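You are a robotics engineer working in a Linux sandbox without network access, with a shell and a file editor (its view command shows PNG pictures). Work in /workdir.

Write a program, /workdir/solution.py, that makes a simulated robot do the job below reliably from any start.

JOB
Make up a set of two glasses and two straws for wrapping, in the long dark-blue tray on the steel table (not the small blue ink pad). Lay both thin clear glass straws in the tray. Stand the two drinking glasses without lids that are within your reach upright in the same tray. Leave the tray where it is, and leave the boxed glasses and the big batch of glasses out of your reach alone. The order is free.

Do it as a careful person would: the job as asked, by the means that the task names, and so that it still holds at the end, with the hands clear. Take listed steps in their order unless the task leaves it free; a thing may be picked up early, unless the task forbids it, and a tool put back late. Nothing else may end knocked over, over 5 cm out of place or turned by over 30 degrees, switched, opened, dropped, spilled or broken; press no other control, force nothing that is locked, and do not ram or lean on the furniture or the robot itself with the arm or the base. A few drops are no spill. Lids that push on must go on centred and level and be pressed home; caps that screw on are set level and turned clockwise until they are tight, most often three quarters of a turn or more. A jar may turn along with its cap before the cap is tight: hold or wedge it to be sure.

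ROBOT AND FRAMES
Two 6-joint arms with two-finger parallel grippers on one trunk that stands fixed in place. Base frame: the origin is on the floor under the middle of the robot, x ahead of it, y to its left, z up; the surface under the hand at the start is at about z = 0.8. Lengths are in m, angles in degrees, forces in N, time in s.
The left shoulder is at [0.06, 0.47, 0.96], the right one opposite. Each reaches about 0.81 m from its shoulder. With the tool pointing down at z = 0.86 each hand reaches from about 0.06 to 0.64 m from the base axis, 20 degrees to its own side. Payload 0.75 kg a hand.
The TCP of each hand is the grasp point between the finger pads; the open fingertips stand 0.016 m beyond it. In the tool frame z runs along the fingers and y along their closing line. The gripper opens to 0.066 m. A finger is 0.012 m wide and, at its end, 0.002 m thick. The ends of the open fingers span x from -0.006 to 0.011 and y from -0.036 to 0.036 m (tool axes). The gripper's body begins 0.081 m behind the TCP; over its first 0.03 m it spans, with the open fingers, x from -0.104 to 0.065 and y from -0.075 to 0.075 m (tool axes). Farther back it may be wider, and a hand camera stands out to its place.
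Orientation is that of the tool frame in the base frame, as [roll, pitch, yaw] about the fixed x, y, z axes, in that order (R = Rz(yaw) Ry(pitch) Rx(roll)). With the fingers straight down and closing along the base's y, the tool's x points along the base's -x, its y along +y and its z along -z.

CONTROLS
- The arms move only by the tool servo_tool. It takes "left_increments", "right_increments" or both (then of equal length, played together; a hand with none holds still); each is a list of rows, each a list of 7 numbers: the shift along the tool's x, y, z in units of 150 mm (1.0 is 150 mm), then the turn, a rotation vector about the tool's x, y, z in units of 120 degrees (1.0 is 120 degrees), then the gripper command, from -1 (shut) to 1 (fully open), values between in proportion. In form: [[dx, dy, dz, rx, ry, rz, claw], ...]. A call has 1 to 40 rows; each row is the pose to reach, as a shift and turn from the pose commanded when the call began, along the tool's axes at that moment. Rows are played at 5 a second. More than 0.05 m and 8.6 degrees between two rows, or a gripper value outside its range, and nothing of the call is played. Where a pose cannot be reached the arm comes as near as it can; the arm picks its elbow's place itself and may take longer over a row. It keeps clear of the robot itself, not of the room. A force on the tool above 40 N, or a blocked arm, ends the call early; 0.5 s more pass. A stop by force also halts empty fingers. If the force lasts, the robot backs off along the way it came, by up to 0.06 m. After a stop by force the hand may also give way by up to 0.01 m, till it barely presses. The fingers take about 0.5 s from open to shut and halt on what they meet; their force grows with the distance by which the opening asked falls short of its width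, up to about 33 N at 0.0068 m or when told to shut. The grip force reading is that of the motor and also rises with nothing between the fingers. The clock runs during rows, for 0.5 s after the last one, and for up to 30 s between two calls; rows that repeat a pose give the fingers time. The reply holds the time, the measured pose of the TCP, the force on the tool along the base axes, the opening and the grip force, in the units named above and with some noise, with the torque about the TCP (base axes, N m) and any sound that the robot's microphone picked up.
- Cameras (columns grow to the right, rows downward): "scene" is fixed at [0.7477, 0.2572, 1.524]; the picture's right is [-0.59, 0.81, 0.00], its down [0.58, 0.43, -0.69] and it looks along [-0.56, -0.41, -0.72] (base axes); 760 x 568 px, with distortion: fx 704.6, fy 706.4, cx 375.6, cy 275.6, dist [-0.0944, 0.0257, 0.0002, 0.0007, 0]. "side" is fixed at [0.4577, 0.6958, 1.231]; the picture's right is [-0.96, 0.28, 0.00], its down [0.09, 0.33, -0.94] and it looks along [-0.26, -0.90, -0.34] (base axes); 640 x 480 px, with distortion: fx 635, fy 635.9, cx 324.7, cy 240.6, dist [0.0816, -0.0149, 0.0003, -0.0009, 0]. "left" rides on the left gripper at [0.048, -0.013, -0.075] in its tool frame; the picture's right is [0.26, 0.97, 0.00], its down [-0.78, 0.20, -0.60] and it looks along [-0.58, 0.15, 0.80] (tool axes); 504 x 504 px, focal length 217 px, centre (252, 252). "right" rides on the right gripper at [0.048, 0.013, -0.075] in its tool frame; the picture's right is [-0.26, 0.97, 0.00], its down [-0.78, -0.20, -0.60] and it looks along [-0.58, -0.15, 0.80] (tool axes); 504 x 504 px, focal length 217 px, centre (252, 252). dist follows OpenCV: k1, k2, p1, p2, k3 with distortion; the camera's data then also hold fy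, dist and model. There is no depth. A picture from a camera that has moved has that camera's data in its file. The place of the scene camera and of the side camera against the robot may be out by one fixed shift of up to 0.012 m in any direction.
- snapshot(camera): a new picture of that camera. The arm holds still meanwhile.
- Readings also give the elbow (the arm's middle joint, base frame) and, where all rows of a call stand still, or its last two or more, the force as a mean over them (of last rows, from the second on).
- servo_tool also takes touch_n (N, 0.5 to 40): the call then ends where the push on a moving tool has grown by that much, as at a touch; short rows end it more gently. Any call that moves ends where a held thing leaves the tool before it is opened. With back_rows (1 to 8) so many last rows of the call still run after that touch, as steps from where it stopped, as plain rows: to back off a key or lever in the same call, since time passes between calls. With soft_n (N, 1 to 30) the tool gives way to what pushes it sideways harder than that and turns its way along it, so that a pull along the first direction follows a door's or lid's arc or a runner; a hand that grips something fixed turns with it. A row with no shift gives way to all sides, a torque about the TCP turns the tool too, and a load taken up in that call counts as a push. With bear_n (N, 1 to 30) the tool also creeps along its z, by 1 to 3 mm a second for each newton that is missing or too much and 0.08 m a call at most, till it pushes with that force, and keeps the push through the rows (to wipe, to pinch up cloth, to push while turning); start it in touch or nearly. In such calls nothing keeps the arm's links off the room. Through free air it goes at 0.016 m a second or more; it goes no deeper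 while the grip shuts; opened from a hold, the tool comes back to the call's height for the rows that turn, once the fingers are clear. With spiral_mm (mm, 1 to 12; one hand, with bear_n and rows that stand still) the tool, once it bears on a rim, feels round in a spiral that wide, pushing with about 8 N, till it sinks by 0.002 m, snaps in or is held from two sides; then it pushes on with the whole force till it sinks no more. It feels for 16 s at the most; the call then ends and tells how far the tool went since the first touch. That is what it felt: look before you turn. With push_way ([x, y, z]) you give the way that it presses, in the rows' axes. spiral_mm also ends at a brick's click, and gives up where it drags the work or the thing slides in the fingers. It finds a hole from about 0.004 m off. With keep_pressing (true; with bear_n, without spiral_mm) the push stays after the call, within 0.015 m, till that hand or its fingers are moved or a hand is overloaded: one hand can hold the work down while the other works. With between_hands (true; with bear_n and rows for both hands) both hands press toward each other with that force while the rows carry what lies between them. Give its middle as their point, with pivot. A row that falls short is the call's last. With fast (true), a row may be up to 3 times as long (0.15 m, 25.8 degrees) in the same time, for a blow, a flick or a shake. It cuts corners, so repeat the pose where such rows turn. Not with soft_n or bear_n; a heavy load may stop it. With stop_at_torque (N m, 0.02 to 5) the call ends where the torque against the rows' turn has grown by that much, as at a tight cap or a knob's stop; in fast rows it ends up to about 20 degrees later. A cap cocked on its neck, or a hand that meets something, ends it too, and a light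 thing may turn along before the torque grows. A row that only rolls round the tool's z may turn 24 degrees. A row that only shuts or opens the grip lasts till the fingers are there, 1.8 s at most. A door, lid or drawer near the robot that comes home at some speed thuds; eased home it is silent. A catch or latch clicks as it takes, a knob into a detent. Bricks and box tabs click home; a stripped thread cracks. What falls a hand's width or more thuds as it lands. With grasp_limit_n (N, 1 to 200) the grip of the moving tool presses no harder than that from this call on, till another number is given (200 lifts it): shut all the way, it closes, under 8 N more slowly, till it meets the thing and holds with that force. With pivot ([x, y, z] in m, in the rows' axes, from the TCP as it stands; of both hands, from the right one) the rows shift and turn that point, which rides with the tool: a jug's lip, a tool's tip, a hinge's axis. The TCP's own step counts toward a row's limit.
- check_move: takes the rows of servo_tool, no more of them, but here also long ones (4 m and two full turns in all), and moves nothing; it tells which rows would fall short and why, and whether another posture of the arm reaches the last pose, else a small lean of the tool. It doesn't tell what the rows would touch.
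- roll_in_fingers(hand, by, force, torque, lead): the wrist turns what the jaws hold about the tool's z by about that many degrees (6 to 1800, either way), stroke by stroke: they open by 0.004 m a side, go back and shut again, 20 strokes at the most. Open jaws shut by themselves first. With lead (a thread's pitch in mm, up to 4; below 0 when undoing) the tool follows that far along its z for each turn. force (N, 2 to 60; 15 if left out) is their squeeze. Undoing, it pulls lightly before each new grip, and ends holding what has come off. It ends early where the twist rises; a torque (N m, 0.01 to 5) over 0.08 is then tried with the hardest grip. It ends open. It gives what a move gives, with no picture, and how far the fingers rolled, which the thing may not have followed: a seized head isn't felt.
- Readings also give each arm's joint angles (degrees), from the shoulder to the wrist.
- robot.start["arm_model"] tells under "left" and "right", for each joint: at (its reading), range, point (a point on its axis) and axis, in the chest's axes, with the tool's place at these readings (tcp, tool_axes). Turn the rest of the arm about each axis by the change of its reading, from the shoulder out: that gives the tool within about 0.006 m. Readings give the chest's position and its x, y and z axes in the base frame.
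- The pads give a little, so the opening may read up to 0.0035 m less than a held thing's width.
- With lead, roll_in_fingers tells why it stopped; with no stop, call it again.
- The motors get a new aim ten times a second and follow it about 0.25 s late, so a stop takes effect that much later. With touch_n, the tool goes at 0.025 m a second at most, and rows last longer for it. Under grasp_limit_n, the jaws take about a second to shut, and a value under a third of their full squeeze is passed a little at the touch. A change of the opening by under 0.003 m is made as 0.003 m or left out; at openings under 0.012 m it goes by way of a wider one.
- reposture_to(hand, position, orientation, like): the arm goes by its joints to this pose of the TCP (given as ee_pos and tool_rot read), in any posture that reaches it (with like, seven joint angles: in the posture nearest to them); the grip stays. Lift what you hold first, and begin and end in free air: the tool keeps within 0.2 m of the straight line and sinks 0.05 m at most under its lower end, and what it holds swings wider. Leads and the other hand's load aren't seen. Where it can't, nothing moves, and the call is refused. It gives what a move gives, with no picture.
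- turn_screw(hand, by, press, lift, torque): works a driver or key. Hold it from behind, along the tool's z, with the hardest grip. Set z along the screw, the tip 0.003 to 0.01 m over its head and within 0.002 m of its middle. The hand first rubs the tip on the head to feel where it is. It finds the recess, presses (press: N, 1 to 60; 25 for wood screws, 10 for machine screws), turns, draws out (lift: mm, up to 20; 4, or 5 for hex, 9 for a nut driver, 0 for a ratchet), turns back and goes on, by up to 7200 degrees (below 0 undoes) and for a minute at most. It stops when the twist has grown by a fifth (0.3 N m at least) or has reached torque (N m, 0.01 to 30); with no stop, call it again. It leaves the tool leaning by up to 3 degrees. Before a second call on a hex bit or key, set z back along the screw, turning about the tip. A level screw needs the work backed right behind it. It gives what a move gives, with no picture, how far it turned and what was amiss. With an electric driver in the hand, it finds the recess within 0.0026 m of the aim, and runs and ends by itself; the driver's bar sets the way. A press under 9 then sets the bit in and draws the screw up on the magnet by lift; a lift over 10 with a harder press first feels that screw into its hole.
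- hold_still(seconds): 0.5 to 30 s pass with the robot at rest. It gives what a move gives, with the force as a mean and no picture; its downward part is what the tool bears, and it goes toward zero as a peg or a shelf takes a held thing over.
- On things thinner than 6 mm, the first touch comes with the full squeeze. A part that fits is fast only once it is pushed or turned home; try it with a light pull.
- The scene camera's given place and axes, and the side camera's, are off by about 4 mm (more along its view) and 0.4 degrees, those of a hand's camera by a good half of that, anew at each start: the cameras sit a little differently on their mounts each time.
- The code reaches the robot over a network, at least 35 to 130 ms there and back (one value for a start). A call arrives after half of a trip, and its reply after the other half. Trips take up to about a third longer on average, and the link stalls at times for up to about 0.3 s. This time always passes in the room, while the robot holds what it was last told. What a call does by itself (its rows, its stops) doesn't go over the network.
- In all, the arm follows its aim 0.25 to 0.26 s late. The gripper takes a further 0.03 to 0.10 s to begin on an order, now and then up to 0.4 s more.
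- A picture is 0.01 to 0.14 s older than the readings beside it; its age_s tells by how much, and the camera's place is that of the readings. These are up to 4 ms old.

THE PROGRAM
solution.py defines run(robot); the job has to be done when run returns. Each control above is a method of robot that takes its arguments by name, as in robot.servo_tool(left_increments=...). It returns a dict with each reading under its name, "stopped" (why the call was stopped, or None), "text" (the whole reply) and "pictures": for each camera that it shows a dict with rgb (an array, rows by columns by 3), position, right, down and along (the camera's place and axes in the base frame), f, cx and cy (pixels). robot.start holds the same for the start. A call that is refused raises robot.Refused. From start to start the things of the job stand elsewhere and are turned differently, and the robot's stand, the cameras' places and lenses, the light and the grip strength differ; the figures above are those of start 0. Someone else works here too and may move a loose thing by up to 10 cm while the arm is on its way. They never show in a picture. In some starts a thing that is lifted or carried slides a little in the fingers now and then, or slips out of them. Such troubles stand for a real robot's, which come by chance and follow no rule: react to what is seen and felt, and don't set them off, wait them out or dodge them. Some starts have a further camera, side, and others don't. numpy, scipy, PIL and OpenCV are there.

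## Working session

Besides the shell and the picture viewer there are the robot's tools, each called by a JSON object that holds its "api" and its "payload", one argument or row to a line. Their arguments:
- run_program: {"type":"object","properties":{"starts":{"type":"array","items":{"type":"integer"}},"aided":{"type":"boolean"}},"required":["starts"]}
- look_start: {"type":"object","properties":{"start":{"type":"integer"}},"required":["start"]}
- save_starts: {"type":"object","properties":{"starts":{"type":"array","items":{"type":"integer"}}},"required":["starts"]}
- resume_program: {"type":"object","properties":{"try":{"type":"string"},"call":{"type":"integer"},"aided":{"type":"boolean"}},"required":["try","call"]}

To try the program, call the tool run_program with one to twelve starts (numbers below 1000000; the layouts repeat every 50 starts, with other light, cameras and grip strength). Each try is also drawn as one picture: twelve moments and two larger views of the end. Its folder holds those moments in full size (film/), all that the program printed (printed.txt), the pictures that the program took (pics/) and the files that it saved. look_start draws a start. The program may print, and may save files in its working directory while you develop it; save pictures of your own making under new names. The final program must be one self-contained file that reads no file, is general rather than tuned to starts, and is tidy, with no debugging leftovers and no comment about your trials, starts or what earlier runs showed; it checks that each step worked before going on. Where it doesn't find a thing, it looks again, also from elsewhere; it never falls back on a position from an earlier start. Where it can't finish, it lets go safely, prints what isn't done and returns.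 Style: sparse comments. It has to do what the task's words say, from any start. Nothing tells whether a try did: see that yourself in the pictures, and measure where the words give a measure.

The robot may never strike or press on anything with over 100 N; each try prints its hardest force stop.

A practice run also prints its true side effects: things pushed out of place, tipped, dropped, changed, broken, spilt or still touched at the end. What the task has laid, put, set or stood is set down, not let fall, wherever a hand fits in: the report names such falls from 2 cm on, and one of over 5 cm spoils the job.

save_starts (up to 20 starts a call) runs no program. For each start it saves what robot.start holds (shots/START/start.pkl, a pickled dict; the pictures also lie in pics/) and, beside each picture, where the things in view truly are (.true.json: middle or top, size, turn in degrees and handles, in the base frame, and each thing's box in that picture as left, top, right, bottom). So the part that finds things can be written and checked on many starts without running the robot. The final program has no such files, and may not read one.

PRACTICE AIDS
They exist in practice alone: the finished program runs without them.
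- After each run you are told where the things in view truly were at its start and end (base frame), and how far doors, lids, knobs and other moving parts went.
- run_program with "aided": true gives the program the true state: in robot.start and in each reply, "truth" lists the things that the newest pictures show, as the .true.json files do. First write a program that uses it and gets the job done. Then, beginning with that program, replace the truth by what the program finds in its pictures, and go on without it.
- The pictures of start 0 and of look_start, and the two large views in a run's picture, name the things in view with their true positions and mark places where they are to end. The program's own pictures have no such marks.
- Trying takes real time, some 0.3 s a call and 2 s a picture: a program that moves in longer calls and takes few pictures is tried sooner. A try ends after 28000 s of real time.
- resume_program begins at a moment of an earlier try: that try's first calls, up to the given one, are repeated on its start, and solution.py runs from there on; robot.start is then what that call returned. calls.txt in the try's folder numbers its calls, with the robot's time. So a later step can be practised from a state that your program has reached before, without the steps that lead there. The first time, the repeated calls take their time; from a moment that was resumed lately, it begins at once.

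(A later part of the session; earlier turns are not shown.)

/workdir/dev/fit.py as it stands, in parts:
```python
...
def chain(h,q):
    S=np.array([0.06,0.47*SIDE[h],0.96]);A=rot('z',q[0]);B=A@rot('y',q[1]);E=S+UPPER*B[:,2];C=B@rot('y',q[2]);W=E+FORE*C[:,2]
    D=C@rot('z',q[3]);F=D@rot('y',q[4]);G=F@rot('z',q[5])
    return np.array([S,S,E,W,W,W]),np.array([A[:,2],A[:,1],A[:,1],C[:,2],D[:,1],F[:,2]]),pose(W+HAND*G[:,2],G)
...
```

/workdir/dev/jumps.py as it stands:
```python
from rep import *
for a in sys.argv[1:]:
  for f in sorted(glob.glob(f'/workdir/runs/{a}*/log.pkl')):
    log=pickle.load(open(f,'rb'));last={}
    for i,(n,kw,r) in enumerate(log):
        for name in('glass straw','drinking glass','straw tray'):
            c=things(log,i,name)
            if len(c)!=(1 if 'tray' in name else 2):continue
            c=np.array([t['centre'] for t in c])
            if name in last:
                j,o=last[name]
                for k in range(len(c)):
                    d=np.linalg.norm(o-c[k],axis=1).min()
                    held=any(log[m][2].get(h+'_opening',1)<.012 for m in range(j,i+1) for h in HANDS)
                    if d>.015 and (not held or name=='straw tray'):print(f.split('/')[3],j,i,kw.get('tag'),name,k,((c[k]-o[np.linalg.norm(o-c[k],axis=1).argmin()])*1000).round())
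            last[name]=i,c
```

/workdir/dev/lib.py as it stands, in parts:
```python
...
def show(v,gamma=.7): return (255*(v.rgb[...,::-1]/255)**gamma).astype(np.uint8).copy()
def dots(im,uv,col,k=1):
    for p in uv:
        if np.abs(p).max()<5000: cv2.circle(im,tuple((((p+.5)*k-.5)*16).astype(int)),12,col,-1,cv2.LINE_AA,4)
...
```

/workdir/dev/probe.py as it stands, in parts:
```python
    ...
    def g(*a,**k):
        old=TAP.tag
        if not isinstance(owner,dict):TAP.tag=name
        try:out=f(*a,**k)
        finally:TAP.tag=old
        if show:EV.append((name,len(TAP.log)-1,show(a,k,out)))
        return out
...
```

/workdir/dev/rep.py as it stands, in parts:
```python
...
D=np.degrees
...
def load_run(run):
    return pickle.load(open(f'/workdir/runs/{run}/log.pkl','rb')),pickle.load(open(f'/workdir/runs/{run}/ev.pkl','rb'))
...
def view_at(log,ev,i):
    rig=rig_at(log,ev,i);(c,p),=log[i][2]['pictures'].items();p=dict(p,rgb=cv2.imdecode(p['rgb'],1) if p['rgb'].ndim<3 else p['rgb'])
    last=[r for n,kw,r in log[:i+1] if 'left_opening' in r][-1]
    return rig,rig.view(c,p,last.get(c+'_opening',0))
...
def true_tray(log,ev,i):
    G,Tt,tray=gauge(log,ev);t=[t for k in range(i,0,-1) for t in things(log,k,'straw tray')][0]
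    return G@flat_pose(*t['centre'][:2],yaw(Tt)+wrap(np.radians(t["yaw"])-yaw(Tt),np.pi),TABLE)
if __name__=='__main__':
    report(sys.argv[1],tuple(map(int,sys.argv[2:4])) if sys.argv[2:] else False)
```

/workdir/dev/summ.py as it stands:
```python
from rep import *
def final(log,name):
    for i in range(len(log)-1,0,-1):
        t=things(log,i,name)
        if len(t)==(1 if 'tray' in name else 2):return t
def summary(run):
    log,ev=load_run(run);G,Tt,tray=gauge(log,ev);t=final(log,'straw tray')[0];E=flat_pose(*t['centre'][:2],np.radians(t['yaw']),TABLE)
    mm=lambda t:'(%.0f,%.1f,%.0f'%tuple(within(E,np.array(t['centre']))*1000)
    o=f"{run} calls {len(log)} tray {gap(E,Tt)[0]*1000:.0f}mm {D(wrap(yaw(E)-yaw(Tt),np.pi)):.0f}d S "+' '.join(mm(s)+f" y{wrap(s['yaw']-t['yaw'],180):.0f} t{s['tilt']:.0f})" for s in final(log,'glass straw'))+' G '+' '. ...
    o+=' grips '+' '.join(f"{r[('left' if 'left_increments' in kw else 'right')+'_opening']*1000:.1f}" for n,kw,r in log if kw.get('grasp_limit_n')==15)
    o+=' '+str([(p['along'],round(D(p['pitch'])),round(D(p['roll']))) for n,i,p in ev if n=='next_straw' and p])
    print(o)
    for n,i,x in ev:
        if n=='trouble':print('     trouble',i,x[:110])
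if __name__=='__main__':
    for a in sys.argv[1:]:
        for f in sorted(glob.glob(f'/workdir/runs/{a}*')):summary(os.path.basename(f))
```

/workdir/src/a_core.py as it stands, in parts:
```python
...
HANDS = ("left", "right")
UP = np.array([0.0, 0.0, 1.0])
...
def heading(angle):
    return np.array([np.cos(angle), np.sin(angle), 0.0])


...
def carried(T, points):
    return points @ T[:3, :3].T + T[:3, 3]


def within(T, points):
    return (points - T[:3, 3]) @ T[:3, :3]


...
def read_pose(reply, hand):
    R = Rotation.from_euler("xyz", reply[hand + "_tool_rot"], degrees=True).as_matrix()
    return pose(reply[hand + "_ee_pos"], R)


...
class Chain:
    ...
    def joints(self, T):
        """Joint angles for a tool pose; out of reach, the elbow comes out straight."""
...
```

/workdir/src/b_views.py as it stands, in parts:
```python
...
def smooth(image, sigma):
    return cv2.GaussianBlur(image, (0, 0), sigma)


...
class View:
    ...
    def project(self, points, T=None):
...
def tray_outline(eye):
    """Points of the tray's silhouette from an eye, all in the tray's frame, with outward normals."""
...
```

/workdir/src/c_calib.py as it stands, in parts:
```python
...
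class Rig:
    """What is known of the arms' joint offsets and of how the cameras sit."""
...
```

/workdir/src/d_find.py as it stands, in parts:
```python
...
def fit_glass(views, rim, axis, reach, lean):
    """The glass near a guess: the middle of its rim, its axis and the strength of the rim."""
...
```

```bash
cd /workdir/dev; cat > t_still.py <<'EOF'
from rep import *
import time
rng=np.random.default_rng(1);A=[];B=[]
for f in sorted(glob.glob('/workdir/runs/024*'))+sorted(glob.glob('/workdir/runs/012*')):
    run=os.path.basename(f);log,ev=load_run(run)
    sv=[e for e in ev if e[0]=='survey'][0];rims=[g[0] for g in sv[2][1]]
    firstglass=min([i for i,(n,kw,r) in enumerate(log) if kw.get('tag')=='pick_glass']+[9999])
    idx=[i for i,(n,kw,r) in enumerate(log) if n=='snapshot' and kw['camera']=='scene' and i<firstglass and kw['tag'] in('survey','confirm_laid')][:3]
    o=run
    for i in idx:
        rig,v=view_at(log,ev,i);t0=time.time()
        a=[fit_glass([v],r,UP,(.004,.004,.003),.02)[2] for r in rims]
        b=[fit_glass([v],r+rng.uniform(.04,.1)*heading(rng.uniform(0,6.3)),UP,(.004,.004,.003),.02)[2] for r in rims]
        o+=' | '+' '.join('%.2f'%x for x in a)+' / '+' '.join('%.2f'%x for x in b);A+=a;B+=b
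    print(o,round((time.time()-t0)/4,2))
print(np.percentile(A,[0,5,25,50])*100,np.percentile(B,[50,75,95,100])*100)
EOF
python t_still.py
```

```text
024_start10 | 0.40 0.82 / 0.07 0.23 | 0.39 0.81 / 0.08 0.08 | 0.17 0.81 / 0.08 0.09 0.27
024_start11 | 0.54 0.56 / 0.22 0.01 | 0.06 0.56 / 0.07 0.10 | 0.07 0.56 / 0.07 0.18 0.26
024_start12 | 0.74 0.46 / 0.15 0.05 | 0.18 0.46 / 0.02 -0.10 | 0.73 0.46 / 0.11 0.02 0.26
024_start13 | 0.53 0.42 / -0.01 0.13 | 0.33 0.44 / -0.04 0.04 | 0.54 0.44 / 0.05 0.02 0.25
024_start14 | 0.53 0.47 / 0.18 -0.05 | 0.54 0.45 / 0.17 0.09 | 0.54 0.33 / 0.08 -0.00 0.28
024_start15 | 0.57 0.68 / 0.14 0.12 | 0.57 0.67 / 0.18 0.03 | 0.58 0.68 / 0.16 -0.04 0.25
024_start16 | 0.51 0.64 / 0.00 0.35 | 0.51 0.64 / 0.04 0.16 | 0.51 0.65 / 0.15 -0.05 0.25
024_start17 | 0.45 0.53 / 0.26 0.13 | 0.40 0.52 / 0.05 0.15 | 0.41 0.52 / -0.01 0.24 0.26
024_start18 | 0.55 0.84 / 0.00 0.06 | 0.16 0.84 / 0.10 -0.02 | 0.55 0.84 / 0.11 0.24 0.27
024_start19 | 0.64 0.42 / 0.07 0.08 | 0.63 0.42 / -0.02 -0.03 | 0.62 0.43 / 0.04 0.12 0.25
024_start21 | 0.49 0.55 / 0.16 0.05 | 0.48 0.29 / -0.01 0.03 | 0.49 0.10 / 0.06 -0.07 0.25
024_start8 | 0.54 0.51 / 0.07 0.12 | 0.54 0.41 / -0.02 -0.00 | 0.24 0.51 / 0.01 0.11 0.25
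012_start0 | 0.71 0.56 / 0.06 0.14 | 0.71 0.23 / 0.07 0.00 | 0.71 0.16 / 0.07 0.09 0.25
012_start2 | 0.49 0.58 / 0.11 0.13 | 0.48 0.61 / 0.05 0.14 | 0.48 0.63 / 0.18 0.10 0.25
012_start3 | 0.51 0.76 / 0.06 0.10 | 0.52 0.12 / 0.05 0.13 | 0.52 0.75 / -0.09 0.07 0.27
012_start4 | 0.63 0.39 / -0.03 0.04 | 0.63 0.20 / -0.07 0.04 0.25
012_start5 | 0.65 0.48 / 0.01 0.08 | 0.65 0.49 / 0.12 -0.00 | 0.65 0.49 / 0.08 0.01 0.36
012_start7 | 0.49 0.50 / 0.11 0.07 | 0.16 0.50 / 0.08 0.19 | 0.48 0.16 / 0.07 0.08 0.25
012_start8 | 0.54 0.51 / 0.19 0.03 | 0.01 0.51 / 0.21 0.00 | 0.09 0.51 / 0.13 0.05 0.29
012_start9 | 0.85 0.50 / 0.05 0.06 | 0.33 0.51 / 0.21 -0.04 | 0.85 0.51 / 0.15 0.21 0.31
[ 1.1 15.  43.7 51.3] [ 7.2 12.6 21.5 35. ]
```

{"api": "run_program", "payload": {
  "starts": [12,13,1,6,20,22],
  "aided": true
}}

```text
start 12: the program ran to its end; ended at 392 s after 223 calls; force stops 0; side effects: none; picture: runs/025_start12/film.png
truly, at the start (base frame, m): glass straw middle [0.234, -0.127, 0.804], turned -100.0 degrees; straw tray top [0.46, -0.02, 0.803], turned 85.0 degrees; glass straw middle [0.309, -0.008, 0.804], turned -89.0 degrees; drinking glass middle [0.253, 0.156, 0.874], turned 159.0 degrees; drinking glass middle [0.32, -0.195, 0.874], turned 33.0 degrees; spray bottle trigger middle [0.487, -0.385, 1.025], turned to -0.0 degrees (shut 0.0, open 20.0); spray bottle middle [0.5, -0.35, 0.935], turned 70.0 degrees; sponge middle [0.33, -0.33, 0.816]; straw tray middle [0.46, -0.02, 0.811], turned 85.0 degrees; long sample box flap middle [0.712, -0.225, 0.998], turned to 150.1 degrees (shut 0.0, open 190.0); reject tray middle [0.655, -0.195, 0.815], turned -90.0 degrees; ink pad middle [0.39, 0.28, 0.808], turned -90.0 degrees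; kitchen scale tare button middle [0.514, 0.255, 0.819], slid to -0.0 (shut 0.0, open 0.002); rubber stamp middle [0.4, 0.41, 0.837], turned -85.0 degrees
truly, at the end (base frame, m): glass straw middle [0.413, -0.014, 0.808], turned -95.0 degrees; glass straw middle [0.506, -0.021, 0.808], turned -94.0 degrees; drinking glass middle [0.467, 0.036, 0.878], turned 156.0 degrees; drinking glass middle [0.453, -0.066, 0.878], turned 74.0 degrees; spray bottle trigger middle [0.487, -0.385, 1.025], turned to -0.0 degrees (shut 0.0, open 20.0); sponge middle [0.33, -0.33, 0.816]; rubber stamp middle [0.4, 0.41, 0.837], turned -85.0 degrees; packing slip middle [0.31, 0.55, 0.8], its own corners [[0.277, 0.605, 0.8], [0.27, 0.5, 0.8], [0.343, 0.495, 0.8], [0.351, 0.6, 0.8]], 100% lying open; spray bottle middle [0.5, -0.35, 0.935], turned 70.0 degrees; ink pad middle [0.39, 0.28, 0.808], turned -90.0 degrees; black plastic lid middle [0.598, 0.462, 0.882], turned 54.0 degrees; kitchen scale tare button middle [0.514, 0.255, 0.819], slid to -0.0 (shut 0.0, open 0.002); black plastic lid middle [0.599, 0.462, 0.849], turned -133.0 degrees; black plastic lid middle [0.599, 0.539, 0.849], turned -122.0 degrees
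truly, parts that move: spray bottle trigger turns from 0 (shut) to 20 (open) degrees: -0 at the start, -0 to -0 on the way, -0 at the end; long sample box flap turns from 0 (shut) to 190 (open) degrees: 150.1 at the start, 150.1 to 150.1 on the way, 150.1 at the end; kitchen scale tare button slides from 0 (shut) to 2 (open) mm: -0 at the start, -0 to -0 on the way, -0 at the end; short sample box flap turns from 0 (shut) to 190 (open) degrees: 112 at the start, 112 to 112 on the way, 112 at the end
Looking afresh: the right arm was stopped: stopped in row 8 (right hand): the held thing left the tool; the commanded pose is now the measured one.

start 13: the program ran to its end; ended at 310 s after 181 calls; force stops 0; side effects: none; picture: runs/025_start13/film.png
truly, at the start (base frame, m): glass straw middle [0.242, 0.03, 0.804], turned -118.0 degrees; straw tray top [0.475, 0.115, 0.803], turned -92.0 degrees; glass straw middle [0.31, 0.03, 0.804], turned -90.0 degrees; drinking glass middle [0.242, 0.224, 0.874], turned -43.0 degrees; drinking glass middle [0.242, -0.17, 0.874], turned -67.0 degrees; ink pad middle [0.39, 0.33, 0.808], turned -90.0 degrees; kitchen scale tare button middle [0.514, 0.305, 0.819], slid to -0.0 (shut 0.0, open 0.002); rubber stamp middle [0.4, 0.46, 0.837], turned -85.0 degrees; spray bottle trigger middle [0.487, -0.335, 1.025], turned to -0.0 degrees (shut 0.0, open 20.0); sponge middle [0.33, -0.28, 0.816]; straw tray middle [0.475, 0.115, 0.811], turned -92.0 degrees; spray bottle middle [0.5, -0.3, 0.935], turned 70.0 degrees; kitchen scale middle [0.6, 0.36, 0.809], turned -90.0 degrees; long sample box flap middle [0.712, -0.175, 0.998], turned to 150.1 degrees (shut 0.0, open 190.0); reject tray middle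 [0.655, -0.145, 0.815], turned -90.0 degrees; black plastic lid middle [0.598, 0.512, 0.882], turned 54.0 degrees
truly, at the end (base frame, m): glass straw middle [0.521, 0.114, 0.808], turned -92.0 degrees; straw tray top [0.475, 0.114, 0.803], turned -92.0 degrees; glass straw middle [0.432, 0.113, 0.808], turned -90.0 degrees; drinking glass middle [0.476, 0.074, 0.878], turned -51.0 degrees; drinking glass middle [0.477, 0.171, 0.878], turned -42.0 degrees; spray bottle trigger middle [0.487, -0.335, 1.025], turned to -0.0 degrees (shut 0.0, open 20.0); rubber stamp middle [0.4, 0.46, 0.837], turned -85.0 degrees; sponge middle [0.33, -0.28, 0.816]; ink pad middle [0.39, 0.33, 0.808], turned -90.0 degrees; spray bottle middle [0.5, -0.3, 0.935], turned 70.0 degrees; packing slip middle [0.31, 0.6, 0.8], its own corners [[0.277, 0.655, 0.8], [0.27, 0.55, 0.8], [0.343, 0.545, 0.8], [0.351, 0.65, 0.8]], 100% lying open; kitchen scale tare button middle [0.514, 0.305, 0.819], slid to -0.0 (shut 0.0, open 0.002); black plastic lid middle [0.598, 0.512, 0.882], turned 54.0 degrees; black plastic lid middle [0.599, 0.512, 0.849], turned -133.0 degrees
truly, parts that move: kitchen scale tare button slides from 0 (shut) to 2 (open) mm: -0 at the start, -0 to -0 on the way, -0 at the end; spray bottle trigger turns from 0 (shut) to 20 (open) degrees: -0 at the start, -0 to -0 on the way, -0 at the end; long sample box flap turns from 0 (shut) to 190 (open) degrees: 150.1 at the start, 150.1 to 150.1 on the way, 150.1 at the end; short sample box flap turns from 0 (shut) to 190 (open) degrees: 112 at the start, 112 to 112 on the way, 112 at the end

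start 1: the program ran to its end; ended at 373 s after 206 calls; force stops 0; side effects: none; picture: runs/025_start1/film.png
truly, at the start (base frame, m): glass straw middle [0.3, 0.03, 0.804], turned -90.0 degrees; straw tray top [0.47, 0.03, 0.803], turned -90.0 degrees; glass straw middle [0.338, 0.061, 0.804], turned 87.0 degrees; drinking glass middle [0.414, 0.205, 0.874], turned -91.0 degrees; drinking glass middle [0.301, -0.144, 0.874], turned 7.0 degrees; sponge middle [0.38, -0.28, 0.816]; straw tray middle [0.47, 0.03, 0.811], turned -90.0 degrees; spray bottle trigger middle [0.537, -0.335, 1.025], turned to -0.0 degrees (shut 0.0, open 20.0); ink pad middle [0.44, 0.33, 0.808], turned -90.0 degrees; spray bottle middle [0.55, -0.3, 0.935], turned 70.0 degrees; kitchen scale tare button middle [0.564, 0.305, 0.819], slid to -0.0 (shut 0.0, open 0.002); rubber stamp middle [0.45, 0.46, 0.837], turned -85.0 degrees
truly, at the end (base frame, m): glass straw middle [0.513, 0.029, 0.808], turned -94.0 degrees; straw tray top [0.471, 0.029, 0.803], turned -90.0 degrees; glass straw middle [0.425, 0.033, 0.808], turned 90.0 degrees; drinking glass middle [0.472, 0.069, 0.878], turned -114.0 degrees; drinking glass middle [0.468, -0.023, 0.878], turned 17.0 degrees; spray bottle trigger middle [0.537, -0.335, 1.025], turned to -0.0 degrees (shut 0.0, open 20.0); sponge middle [0.38, -0.28, 0.816]; rubber stamp middle [0.45, 0.46, 0.837], turned -85.0 degrees; ink pad middle [0.44, 0.33, 0.808], turned -90.0 degrees; packing slip middle [0.36, 0.6, 0.8], its own corners [[0.327, 0.655, 0.8], [0.32, 0.55, 0.8], [0.393, 0.545, 0.8], [0.401, 0.65, 0.8]], 100% lying open; spray bottle middle [0.55, -0.3, 0.935], turned 70.0 degrees; kitchen scale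 tare button middle [0.564, 0.305, 0.819], slid to -0.0 (shut 0.0, open 0.002)
truly, parts that move: spray bottle trigger turns from 0 (shut) to 20 (open) degrees: -0 at the start, -0 to -0 on the way, -0 at the end; kitchen scale tare button slides from 0 (shut) to 2 (open) mm: -0 at the start, -0 to -0 on the way, -0 at the end; long sample box flap turns from 0 (shut) to 190 (open) degrees: 150.1 at the start, 150.1 to 150.1 on the way, 150.1 at the end
Looking afresh: the straw is not where it was.

start 6: the program ran to its end; ended at 300 s after 164 calls; force stops 0; side effects: none; picture: runs/025_start6/film.png
truly, at the start (base frame, m): glass straw middle [0.239, 0.163, 0.804], turned -79.0 degrees; straw tray top [0.49, 0.127, 0.803], turned -80.0 degrees; glass straw middle [0.316, 0.102, 0.804], turned -105.0 degrees; drinking glass middle [0.35, 0.256, 0.874], turned -78.0 degrees; drinking glass middle [0.294, -0.062, 0.874], turned -8.0 degrees; ink pad middle [0.39, 0.38, 0.808], turned -90.0 degrees; sponge middle [0.33, -0.23, 0.816]; spray bottle trigger middle [0.487, -0.285, 1.025], turned to -0.0 degrees (shut 0.0, open 20.0); kitchen scale tare button middle [0.514, 0.355, 0.819], slid to -0.0 (shut 0.0, open 0.002); straw tray middle [0.49, 0.127, 0.811], turned -80.0 degrees; spray bottle middle [0.5, -0.25, 0.935], turned 70.0 degrees; rubber stamp middle [0.4, 0.51, 0.837], turned -85.0 degrees; kitchen scale middle [0.6, 0.41, 0.809], turned -90.0 degrees; long sample box flap middle [0.712, -0.125, 0.998], turned to 150.1 degrees (shut 0.0, open 190.0)
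truly, at the end (base frame, m): glass straw middle [0.532, 0.133, 0.808], turned -79.0 degrees; glass straw middle [0.443, 0.117, 0.808], turned -79.0 degrees; drinking glass middle [0.48, 0.179, 0.878], turned -81.0 degrees; drinking glass middle [0.496, 0.086, 0.878], turned 14.0 degrees; spray bottle trigger middle [0.487, -0.285, 1.025], turned to -0.0 degrees (shut 0.0, open 20.0); ink pad middle [0.39, 0.38, 0.808], turned -90.0 degrees; rubber stamp middle [0.4, 0.51, 0.837], turned -85.0 degrees; sponge middle [0.33, -0.23, 0.816]; spray bottle middle [0.5, -0.25, 0.935], turned 70.0 degrees; packing slip middle [0.31, 0.65, 0.8], its own corners [[0.277, 0.705, 0.8], [0.27, 0.6, 0.8], [0.343, 0.595, 0.8], [0.351, 0.7, 0.8]], 100% lying open; kitchen scale tare button middle [0.514, 0.355, 0.819], slid to -0.0 (shut 0.0, open 0.002); black plastic lid middle [0.599, 0.562, 0.882], turned 54.0 degrees
truly, parts that move: spray bottle trigger turns from 0 (shut) to 20 (open) degrees: -0 at the start, -0 to -0 on the way, -0 at the end; kitchen scale tare button slides from 0 (shut) to 2 (open) mm: -0 at the start, -0 to -0 on the way, -0 at the end; long sample box flap turns from 0 (shut) to 190 (open) degrees: 150.1 at the start, 150.1 to 150.1 on the way, 150.1 at the end; short sample box flap turns from 0 (shut) to 190 (open) degrees: 112 at the start, 112 to 112 on the way, 112 at the end

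start 20: the program ran to its end; ended at 545 s after 278 calls; force stops 3, the hardest at 40 N; side effects: none; picture: runs/025_start20/film.png
truly, at the start (base frame, m): glass straw middle [0.286, 0.083, 0.804], turned -84.0 degrees; straw tray top [0.512, -0.032, 0.803], turned -108.0 degrees; glass straw middle [0.377, 0.079, 0.804], turned 78.0 degrees; drinking glass middle [0.356, 0.266, 0.874], turned 86.0 degrees; drinking glass middle [0.35, -0.118, 0.874], turned -160.0 degrees; sponge middle [0.38, -0.23, 0.816]; spray bottle trigger middle [0.537, -0.285, 1.025], turned to -0.0 degrees (shut 0.0, open 20.0); ink pad middle [0.44, 0.38, 0.808], turned -90.0 degrees; straw tray middle [0.512, -0.032, 0.811], turned -108.0 degrees; spray bottle middle [0.55, -0.25, 0.935], turned 70.0 degrees; kitchen scale tare button middle [0.564, 0.355, 0.819], slid to -0.0 (shut 0.0, open 0.002); rubber stamp middle [0.45, 0.51, 0.837], turned -85.0 degrees
truly, at the end (base frame, m): glass straw middle [0.469, -0.022, 0.808], turned -107.0 degrees; straw tray top [0.514, -0.032, 0.803], turned -108.0 degrees; glass straw middle [0.554, -0.046, 0.808], turned 72.0 degrees; drinking glass middle [0.532, 0.021, 0.878], turned 66.0 degrees; drinking glass middle [0.497, -0.084, 0.878], turned -166.0 degrees; spray bottle trigger middle [0.537, -0.285, 1.025], turned to -0.0 degrees (shut 0.0, open 20.0); ink pad middle [0.44, 0.38, 0.808], turned -90.0 degrees; rubber stamp middle [0.45, 0.51, 0.837], turned -85.0 degrees; sponge middle [0.38, -0.23, 0.816]; packing slip middle [0.36, 0.65, 0.8], its own corners [[0.327, 0.705, 0.8], [0.32, 0.6, 0.8], [0.393, 0.595, 0.8], [0.401, 0.7, 0.8]], 100% lying open; spray bottle middle [0.55, -0.25, 0.935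], turned 70.0 degrees; kitchen scale tare button middle [0.564, 0.355, 0.819], slid to -0.0 (shut 0.0, open 0.002)
truly, parts that move: spray bottle trigger turns from 0 (shut) to 20 (open) degrees: -0 at the start, -0 to -0 on the way, -0 at the end; kitchen scale tare button slides from 0 (shut) to 2 (open) mm: -0 at the start, -0 to -0 on the way, -0 at the end; long sample box flap turns from 0 (shut) to 190 (open) degrees: 150.1 at the start, 150.1 to 150.1 on the way, 150.1 at the end; short sample box flap turns from 0 (shut) to 190 (open) degrees: 112 at the start, 112 to 112 on the way, 112 at the end
Looking afresh: the tray is not where it was.
Looking afresh: the left arm was stopped: stopped in row 2 (left hand): the force on the tool passed its limit at 40 N (the readings are from after the stop); the commanded pose is now the measured one.

start 22: the program ran to its end; ended at 291 s after 165 calls; force stops 0; side effects: none; picture: runs/025_start22/film.png
truly, at the start (base frame, m): glass straw middle [0.275, -0.021, 0.804], turned -91.0 degrees; straw tray top [0.42, 0.03, 0.803], turned -90.0 degrees; glass straw middle [0.331, 0.005, 0.804], turned -93.0 degrees; drinking glass middle [0.255, 0.229, 0.874], turned -171.0 degrees; drinking glass middle [0.327, -0.184, 0.874], turned -166.0 degrees; straw tray middle [0.42, 0.03, 0.811], turned -90.0 degrees; ink pad middle [0.39, 0.33, 0.808], turned -90.0 degrees; kitchen scale tare button middle [0.514, 0.305, 0.819], slid to -0.0 (shut 0.0, open 0.002); sponge middle [0.33, -0.28, 0.816]; spray bottle trigger middle [0.487, -0.335, 1.025], turned to -0.0 degrees (shut 0.0, open 20.0); spray bottle middle [0.5, -0.3, 0.935], turned 70.0 degrees; rubber stamp middle [0.4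, 0.46, 0.837], turned -85.0 degrees; kitchen scale middle [0.6, 0.36, 0.809], turned -90.0 degrees
truly, at the end (base frame, m): glass straw middle [0.468, 0.027, 0.808], turned -90.0 degrees; glass straw middle [0.38, 0.031, 0.808], turned -90.0 degrees; drinking glass middle [0.42, 0.071, 0.878], turned 159.0 degrees; drinking glass middle [0.424, -0.025, 0.878], turned -140.0 degrees; spray bottle trigger middle [0.487, -0.335, 1.025], turned to -0.0 degrees (shut 0.0, open 20.0); rubber stamp middle [0.4, 0.46, 0.837], turned -85.0 degrees; sponge middle [0.33, -0.28, 0.816]; ink pad middle [0.39, 0.33, 0.808], turned -90.0 degrees; packing slip middle [0.31, 0.6, 0.8], its own corners [[0.277, 0.655, 0.8], [0.27, 0.55, 0.8], [0.343, 0.545, 0.8], [0.351, 0.65, 0.8]], 100% lying open; spray bottle middle [0.5, -0.3, 0.935], turned 70.0 degrees; kitchen scale tare button middle [0.514, 0.305, 0.819], slid to -0.0 (shut 0.0, open 0.002); black plastic lid middle [0.598, 0.512, 0.882], turned 54.0 degrees; black plastic lid middle [0.599, 0.512, 0.849], turned -133.0 degrees
truly, parts that move: kitchen scale tare button slides from 0 (shut) to 2 (open) mm: -0 at the start, -0 to -0 on the way, -0 at the end; spray bottle trigger turns from 0 (shut) to 20 (open) degrees: -0 at the start, -0 to -0 on the way, -0 at the end; long sample box flap turns from 0 (shut) to 190 (open) degrees: 150.1 at the start, 150.1 to 150.1 on the way, 150.1 at the end
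```

```bash
cd /workdir/dev; python summ.py 025; python jumps.py 025; python rep.py 025_start20 | cut -c1-200
```

```text
025_start1 calls 207 tray 1mm 0d S (0,42.0,8 y-4 t0) (-4,-46.0,8 y0 t178) G (-40,1.0,78 t0) (52,-3.0,78 t0) grips 6.8 6.8 [(-0.05, 10, 0), (-0.03, 10, 12), (-0.05, 0, 0)]
     trouble 42 the straw is not where it was
025_start12 calls 224 tray 1mm 2d S (3,48.2,8 y-2 t2) (1,-45.0,8 y-1 t60) G (56,-3.1,78 t0) (-46,5.6,78 t0) grips 7.1 6.8 [(-0.05, 0, 0), (-0.05, 30, -12)]
     trouble 122 the right arm was stopped: stopped in row 8 (right hand): the held thing left the tool; the commanded pose is 
025_start13 calls 182 tray 1mm 0d S (-2,46.0,8 y0 t30) (3,-42.9,8 y2 t32) G (40,2.4,78 t0) (-57,0.0,78 t0) grips 6.7 6.6 [(-0.05, 10, 0), (-0.05, 0, -12)]
025_start20 calls 279 tray 2mm 0d S (4,-45.9,8 y1 t30) (1,42.4,8 y0 t33) G (-56,0.7,78 t0) (55,-0.1,78 t0) grips 6.6 6.6 6.6 [(-0.03, 20, 0), (-0.03, 20, 0), (0, 20, 0)]
     trouble 54 the tray is not where it was
     trouble 157 the left arm was stopped: stopped in row 2 (left hand): the force on the tool passed its limit at 40 N (the re
025_start22 calls 166 tray 2mm 0d S (2,46.0,8 y0 t30) (-2,-42.0,8 y0 t60) G (-42,-2.0,78 t0) (54,2.0,78 t0) grips 6.7 7.0 [(-0.05, 10, 12), (-0.05, 10, 0)]
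025_start6 calls 165 tray 2mm 1d S (2,44.5,8 y0 t30) (0,-45.9,8 y0 t31) G (-54,2.3,78 t0) (41,0.2,78 t0) grips 7.0 6.5 [(-0.03, 0, 0), (0, 0, 0)]
025_start1 40 41 approach glass straw 1 [ 37. -64.   0.]
== 025_start20
40 fit 18 learn=True share 0.85 d[0 0]
40 find_glasses 0.47 [-132  127] 0.44 [234 239]
40 fit_glass str 0.67 err [-1 -1  1] t0.1/0 guess [-1  0 -2] t0.0/0
40 fit_glass str 0.63 err [-2  0 -1] t0.3/0 guess [-1  1 -2] t0.0/0
40 straws_in_tray 0.00 [34 55] -0.00 [22 50]
40 straws_at 0.49 [ 72 161] 0.44 [ 41 250]
40 survey s[ 66 161]z4 s[ 41 250]z4 g[-131  127]t0 g[235 239]t0 laid 0 standing 0
40 next_straw cost=4.707 arm=right straw=[ 66 161] along=-0.03 pitch=20 roll=0 aperture=0.032 lane=-1 facing=1
42 refit_straw confirm_straw str 0.64 share 0.36 err [-14 2 0.8] guess err [-2 2 1.2]
45 refit_straw confirm_straw str 0.46 share 0.60 err [-13 4 2.5] guess err [-2 2 0.8]
54 fit 1 learn=False share 0.00 d[0 0]
54 trouble the tray is not where it was
95 find_glasses 0.46 [-132  127] 0.45 [234 239]
95 fit_glass str 0.63 err [-1 -1 -1] t0.4/0 guess [ 0  0 -2] t0.0/0
95 fit_glass str 0.59 err [-1  1 -1] t0.0/0 guess [-1  1 -2] t0.0/0
95 straws_in_tray 0.00 [ 8 56] 0.00 [47 51]
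95 straws_at 0.50 [ 70 158] 0.42 [ 37 248]
95 straws_at 0.30 [ 61 163] 0.25 [ 35 247]
95 leaning_straw 0.00 [ 61 163]
95 leaning_straw 0.00 [ 35 247]
95 leaning_straw 0.00 [ 67 158]
95 leaning_straw 0.00 [ 44 250]
95 survey s[ 67 158]z4 s[ 44 250]z4 g[-131  127]t0 g[235 239]t0 laid 0 standing 0
95 next_straw cost=3.406 arm=right straw=[ 67 158] along=-0.03 pitch=20 roll=0 aperture=0.032 lane=-1 facing=1
97 refit_straw confirm_straw str 0.58 share 0.49 err [-15 2 1.1] guess err [-3 2 -0.7]
99 refit_straw confirm_straw str 0.61 share 0.50 err [-18 2 1.0] guess err [-3 2 1.1]
107 fit 1 learn=False share 0.06 d[-1  3]
107 tray_from [0 0] 0.0
107 refit_straw held_along str 0.35 share 0.70 err [-1 -3 0.4] guess err [-3 -1 1.1]
115 straws_in_tray 0.30 [  1 -44] -0.00 [  2 -36]
115 next_straw cost=9.665 arm=right straw=[ 44 250] along=0 pitch=20 roll=0 aperture=0.032 lane=1 facing=1
118 refit_straw confirm_straw str 0.43 share 0.69 err [-22 3 0.9] guess err [-4 2 0.2]
121 refit_straw confirm_straw str 0.45 share 0.69 err [-21 3 0.9] guess err [-4 3 0.9]
129 tray_from [ 0 -1] -0.0
129 refit_straw held_along str 0.32 share 0.76 err [-2 -2 -0.2] guess err [-2 -1 0.1]
139 straws_in_tray 0.37 [-3 42] 0.30 [  1 -42]
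139 next_glass cost=6.905 arm=left glass=[235 239] spot=[55  0] pitch=30 yaw=-34 spot_yaw=-59
142 fit_glass str 0.58 err [0 0 0] t0.4/0 guess [-1  1  0] t0.0/0
150 fit_glass str 0.47 err [ 0 -1  0] t1.5/1 guess [-1  1  1] t0.6/1
153 fit_glass str 0.39 err [1 0 0] t0.7/0 guess [0 0 1] t0.2/0
153 tray_from [ 2 -1] 0.3
155 STOP stopped in row 2 (left hand): the force on the tool passed its limit a
157 STOP stopped in row 2 (left hand): the force on the tool passed its limit a
157 trouble the left arm was stopped: stopped in row 2 (left hand): the force on the tool passed its limit at 40 N (the readings are from after the stop); the commanded pose is now the measured one
199 find_glasses 0.48 [235 236] 0.45 [-131  127]
199 fit_glass str 0.63 err [-2  0  0] t0.3/0 guess [-1  1 -2] t0.0/0
199 fit_glass str 0.57 err [-1  0  0] t0.4/0 guess [ 0  0 -2] t0.0/0
199 straws_in_tray 0.33 [-2 43] 0.25 [  0 -45]
199 survey s[-2 43]z8 s[  0 -45]z8 g[235 235]t0 g[-131  126]t0 laid 2 standing 0
199 next_glass cost=6.91 arm=left glass=[235 235] spot=[56 -1] pitch=30 yaw=-34 spot_yaw=-59
201 fit_glass str 0.57 err [-1  0  0] t0.5/0 guess [-2  1  0] t0.0/0
207 fit_glass str 0.46 err [0 0 0] t1.3/1 guess [-1  1  1] t0.4/1
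210 fit_glass str 0.48 err [1 0 0] t1.7/2 guess [ 2 -3  0] t0.4/2
210 tray_from [ 2 -1] -0.1
212 fit_glass str 0.36 err [ 1  0 -2] t1.3/0 guess [ 1  0 -1] t0.3/0
212 tray_from [ 1 -1] 0.2
218 fit_glass str 0.59 err [0 0 0] t0.7/0 guess [ 4 -1  0] t0.0/0
218 next_glass cost=3.853 arm=right glass=[-131  126] spot=[-53  -1] pitch=25 yaw=50 spot_yaw=41
219 STOP stopped in row 3 (left hand): the force on the tool passed its limit a
223 fit_glass str 0.55 err [-1  0  0] t0.0/0 guess [-1  0  0] t0.0/0
230 fit_glass str 0.41 err [0 0 0] t4.6/4 guess [ 5 -1  4] t0.2/4
232 fit_glass str 0.40 err [ 0 -1 -1] t0.2/1 guess [0 0 0] t0.5/1
232 tray_from [ 1 -2] -0.2
234 fit_glass str 0.45 err [ 0 -1 -1] t0.4/1 guess [ 0 -1 -1] t0.4/1
234 tray_from [ 1 -2] -0.1
241 fit_glass str 0.50 err [0 0 0] t0.3/0 guess [ 1 -1  0] t0.0/0
278 find_glasses 0.36 [-55  -4] 0.32 [56 -4]
278 fit_glass str 0.49 err [ 0  0 -1] t0.6/0 guess [-2  1  2] t0.0/0
278 fit_glass str 0.36 err [ 2  0 -3] t0.5/0 guess [-2  1  2] t0.0/0
278 straws_in_tray 0.38 [-3 43] 0.22 [  0 -45]
278 survey s[-3 43]z8 s[  0 -45]z8 g[-55  -2]t0 g[55  0]t0 laid 2 standing 2
```

```bash
cd /workdir/dev; python rep.py 025_start20 139 162| cut -c1-170; python rep.py 025_start20 216 222| cut -c1-170; cat > v1.py <<'EOF'
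from rep import *
def tile(run,i,k=1):
    log,ev=load_run(run);rig,v=view_at(log,ev,i);T=true_tray(log,ev,i);im=show(v,.8)
    if k!=1:im=cv2.resize(im,None,fx=k,fy=k)
    dots(im,v.project(carried(T,tray_outline(within(T,v.eye))[0])),(0,0,255),k)
    im=cv2.resize(im,(int(im.shape[1]*504*k/im.shape[0]),int(504*k)));cv2.putText(im,f'{run} {i}',(5,15),0,.5,(0,255,255),1);return im
if __name__=='__main__':
    cv2.imwrite('z.jpg',np.hstack([tile(sys.argv[1],int(i)) for i in sys.argv[2:]]))
EOF
python v1.py 025_start20 53 106 128
```

```text
== 025_start20
139 straws_in_tray 0.37 [-3 42] 0.30 [  1 -42]
139 next_glass cost=6.905 arm=left glass=[235 239] spot=[55  0] pitch=30 yaw=-34 spot_yaw=-59
140     approach r n20 tip [-459  145  284] op 13.6 F12 
141     approach l n11 tip [201 243 164] op 30.1 F7 
142 fit_glass str 0.58 err [0 0 0] t0.4/0 guess [-1  1  0] t0.0/0
143     pick_glass l n2 tip [204 244 163] op 30.1 F15 
144     pick_glass l n2 tip [203 242 166] op 30.1 F11 
145     pick_glass l n2 tip [203 244 164] op 30.1 F15 
146     pick_glass l n7 tip [201 245 127] op 30.1 F8 
147     pick_glass l n2 tip [202 245 127] op 30.1 F9 
148     pick_glass l n6 tip [203 244 127] op 4.9 F1 g(235,242,75 t1)
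149     pick_glass l n7 tip [204 245 157] op 4.9 F12 g(236,243,104 t1)
150 fit_glass str 0.47 err [ 0 -1  0] t1.5/1 guess [-1  1  1] t0.6/1
151     move_glass l n2 tip [205 242 159] op 4.9 F13 g(236,241,106)
152     move_glass l n18 tip [ 28  13 163] op 4.9 F36 g(56,-2,110)
153 fit_glass str 0.39 err [1 0 0] t0.7/0 guess [0 0 1] t0.2/0
153 tray_from [ 2 -1] 0.3
154     move_glass l n2 tip [ 28  16 162] op 4.9 F36 g(56,2,109 t1)
155 STOP stopped in row 2 (left hand): the force on the tool passed its limit a
155     move_glass l n2 tip [ 28  17 160] op 4.9 F22 g(56,2,107 t1)
157 STOP stopped in row 2 (left hand): the force on the tool passed its limit a
157     move_glass l n2 tip [ 28  16 161] op 4.9 F23 g(56,2,108 t1)
157 trouble the left arm was stopped: stopped in row 2 (left hand): the force on the tool passed its limit at 40 N (the readings are from after the stop); the commanded p
159     let_go l n18 tip [202 240 159] op 4.9 F16 g(234,239,106 t1)
160     let_go l n9 tip [204 240 127] op 4.9 F14 g(235,237,74)
161     let_go l n4 tip [204 240 124] op 23.8 F4 
162     let_go l n8 tip [205 238 173] op 23.8 F10 
== 025_start20
216     move_glass l n4 tip [ 29  12 132] op 26.6 F16 
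217     move_glass l n8 tip [ 29  11 175] op 26.6 F26 
218 fit_glass str 0.59 err [0 0 0] t0.7/0 guess [ 4 -1  0] t0.0/0
218 next_glass cost=3.853 arm=right glass=[-131  126] spot=[-53  -1] pitch=25 yaw=50 spot_yaw=41
219 STOP stopped in row 3 (left hand): the force on the tool passed its limit a
219     approach l n18 tip [ 36  20 178] op 26.6 F36 
221     approach l n18 tip [348 404 285] op 26.6 F13 
222     approach r n14 tip [-113  155  160] op 30.1 F7 
```

View /workdir/dev/z.jpg

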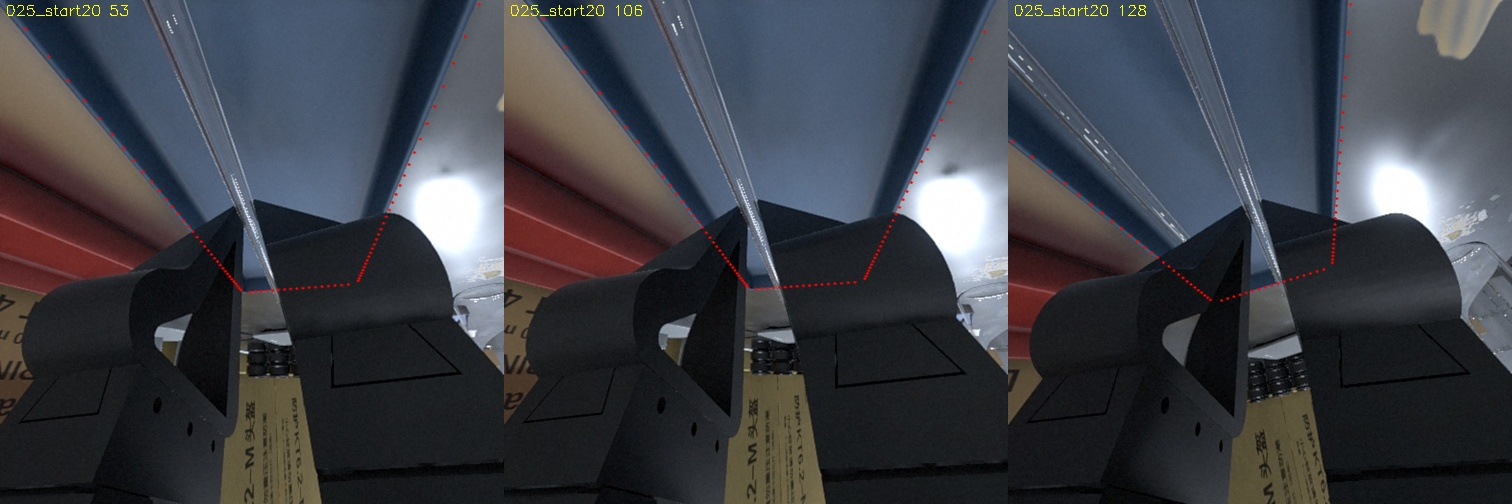

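```bash
cd /workdir/dev; cat > t_wb.py <<'EOF'
from rep import *
for run in sys.argv[1:]:
  for f in sorted(glob.glob(f'/workdir/runs/{run}*')):
    r=os.path.basename(f);log,ev=load_run(r);o={}
    for i,(n,kw,rr) in enumerate(log):
        if n=='snapshot':
            (c,p),=rr['pictures'].items();rgb=cv2.imdecode(p['rgb'],1).astype(np.float32);soft=smooth(rgb,.8)+8;b=np.log(soft[...,2]/soft[...,0]);g=rgb.mean(2)
            o.setdefault((c,kw['tag']=='survey'),[]).append(np.median(b[g>60]))
    print(r,' '.join(f"{c[0]}{'S' if s else ''}:{min(v):.2f}/{np.median(v):.2f}/{max(v):.2f}" for (c,s),v in sorted(o.items()) if c in HANDS))
EOF
python t_wb.py 025 024; python - <<'EOF'
from rep import *
log,ev=load_run('025_start20');rig,v=view_at(log,ev,53);T=true_tray(log,ev,53)
np.set_printoptions(precision=2)
print(v.blue[100,60:130:3]);print(v.blue[100,400:470:3])
EOF
```

```text
025_start1 l:0.17/0.20/0.23 lS:0.15/0.17/0.20 r:0.15/0.19/0.20 rS:0.15/0.18/0.20
025_start12 l:0.17/0.22/0.24 lS:0.12/0.18/0.21 r:0.16/0.17/0.19 rS:0.09/0.16/0.18
025_start13 l:0.11/0.13/0.16 lS:0.08/0.11/0.14 r:0.01/0.03/0.06 rS:0.01/0.07/0.08
025_start20 l:0.18/0.20/0.22 lS:0.15/0.18/0.21 r:0.15/0.17/0.31 rS:0.13/0.16/0.18
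025_start22 l:0.14/0.17/0.18 lS:0.12/0.15/0.18 r:0.18/0.19/0.20 rS:0.16/0.19/0.20
025_start6 l:0.11/0.13/0.15 lS:0.10/0.12/0.15 rS:0.11/0.15/0.16
024_start10 l:0.04/0.10/0.12 lS:0.03/0.07/0.12 r:0.08/0.10/0.12 rS:0.07/0.10/0.13
024_start11 l:0.08/0.16/0.18 lS:0.12/0.14/0.18 r:0.06/0.11/0.12 rS:0.08/0.11/0.13
024_start12 l:0.18/0.22/0.25 lS:0.12/0.18/0.21 r:0.18/0.20/0.21 rS:0.12/0.16/0.18
024_start13 l:0.10/0.14/0.16 lS:0.08/0.12/0.14 r:0.02/0.03/0.05 rS:0.02/0.07/0.08
024_start14 l:0.16/0.20/0.22 lS:0.12/0.19/0.21 r:0.16/0.19/0.20 rS:0.16/0.19/0.20
024_start15 l:0.22/0.25/0.26 lS:0.18/0.22/0.25 r:0.11/0.14/0.15 rS:0.11/0.13/0.15
024_start16 l:0.15/0.20/0.21 lS:0.13/0.17/0.20 r:0.11/0.16/0.20 rS:0.08/0.16/0.17
024_start17 l:0.12/0.18/0.20 lS:0.12/0.17/0.19 r:0.14/0.15/0.17 rS:0.13/0.17/0.18
024_start18 l:0.18/0.20/0.25 lS:0.00/0.19/0.20 r:0.14/0.17/0.18 rS:0.00/0.16/0.17
024_start19 l:0.17/0.22/0.25 lS:0.16/0.21/0.23 rS:0.08/0.17/0.19
024_start21 l:0.21/0.25/0.25 lS:0.18/0.21/0.24 r:0.15/0.17/0.20 rS:0.15/0.16/0.18
024_start8 l:0.16/0.18/0.19 lS:0.01/0.17/0.18 r:-0.02/0.02/0.06 rS:-0.02/0.02/0.03
[-0.57 -0.56 -0.55 -0.54 -0.52 -0.49 -0.32  0.12  0.26  0.47  0.53  0.51  0.54  0.52  0.53  0.64  0.53  0.53  0.59  0.51  0.44  0.33  0.22  0.12]
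[ 0.35  0.4   0.34  0.44  0.42  0.5   0.44  0.44  0.45  0.35  0.19  0.18 -0.09 -0.14 -0.14 -0.15 -0.15 -0.14 -0.14 -0.14 -0.14 -0.15 -0.14 -0.15]
```

```bash
cd /workdir/dev; cat > t_force.py <<'EOF'
from rep import *
R=[]
for f in sorted(glob.glob('/workdir/runs/02[45]*'))+sorted(glob.glob('/workdir/runs/012*')):
    r=os.path.basename(f);log,ev=load_run(r);rig=Rig(log[0][2]);m=[]
    for i,(n,kw,rr) in enumerate(log):
        if n=='servo_tool':
            h='left' if 'left_increments' in kw else 'right';q=D(rig.chain[h].joints(read_pose(rr,h)));F=np.linalg.norm(rr[h+'_ft_force'])
            R.append((q[2],F));m.append((q[2],F,kw['tag'],i))
            if rr['stopped'] and 'force' in rr['stopped']:print('  stop',r,i,kw['tag'],q.round(),rr[h+'_ft_force'])
R=np.array(R)
for a in range(15,80,5):
    s=R[(R[:,0]>=a)&(R[:,0]<a+5),1]
    if len(s):print(a,len(s),np.percentile(s,[50,90,100]))
EOF
python t_force.py
```

```text
  stop 025_start20 155 move_glass [-44.  56.  30.  -8.  67.  17.] [-15.4, 14.4, -7.5]
  stop 025_start20 157 move_glass [-44.  56.  31.  -8.  67.  17.] [-15.7, 15.1, -7.5]
  stop 025_start20 219 approach [-44.  56.  25.  -7.  73.  16.] [-24.7, 23.7, -10.1]
15 2 [28.4 30.1 30.5]
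20 7 [33.6 38.  38.6]
25 17 [21.9 36.4 37.1]
30 39 [24.9 35.5 38.2]
35 49 [19.  30.7 33.8]
40 209 [25.1 29.7 33.7]
45 253 [21.2 27.7 32. ]
50 388 [21.1 25.8 29.2]
55 256 [16.3 24.1 28.5]
60 163 [10.5 22.5 29.2]
65 127 [10.7 22.6 25.5]
70 288 [11.2 20.5 27.1]
75 182 [13.  19.  22.1]
```

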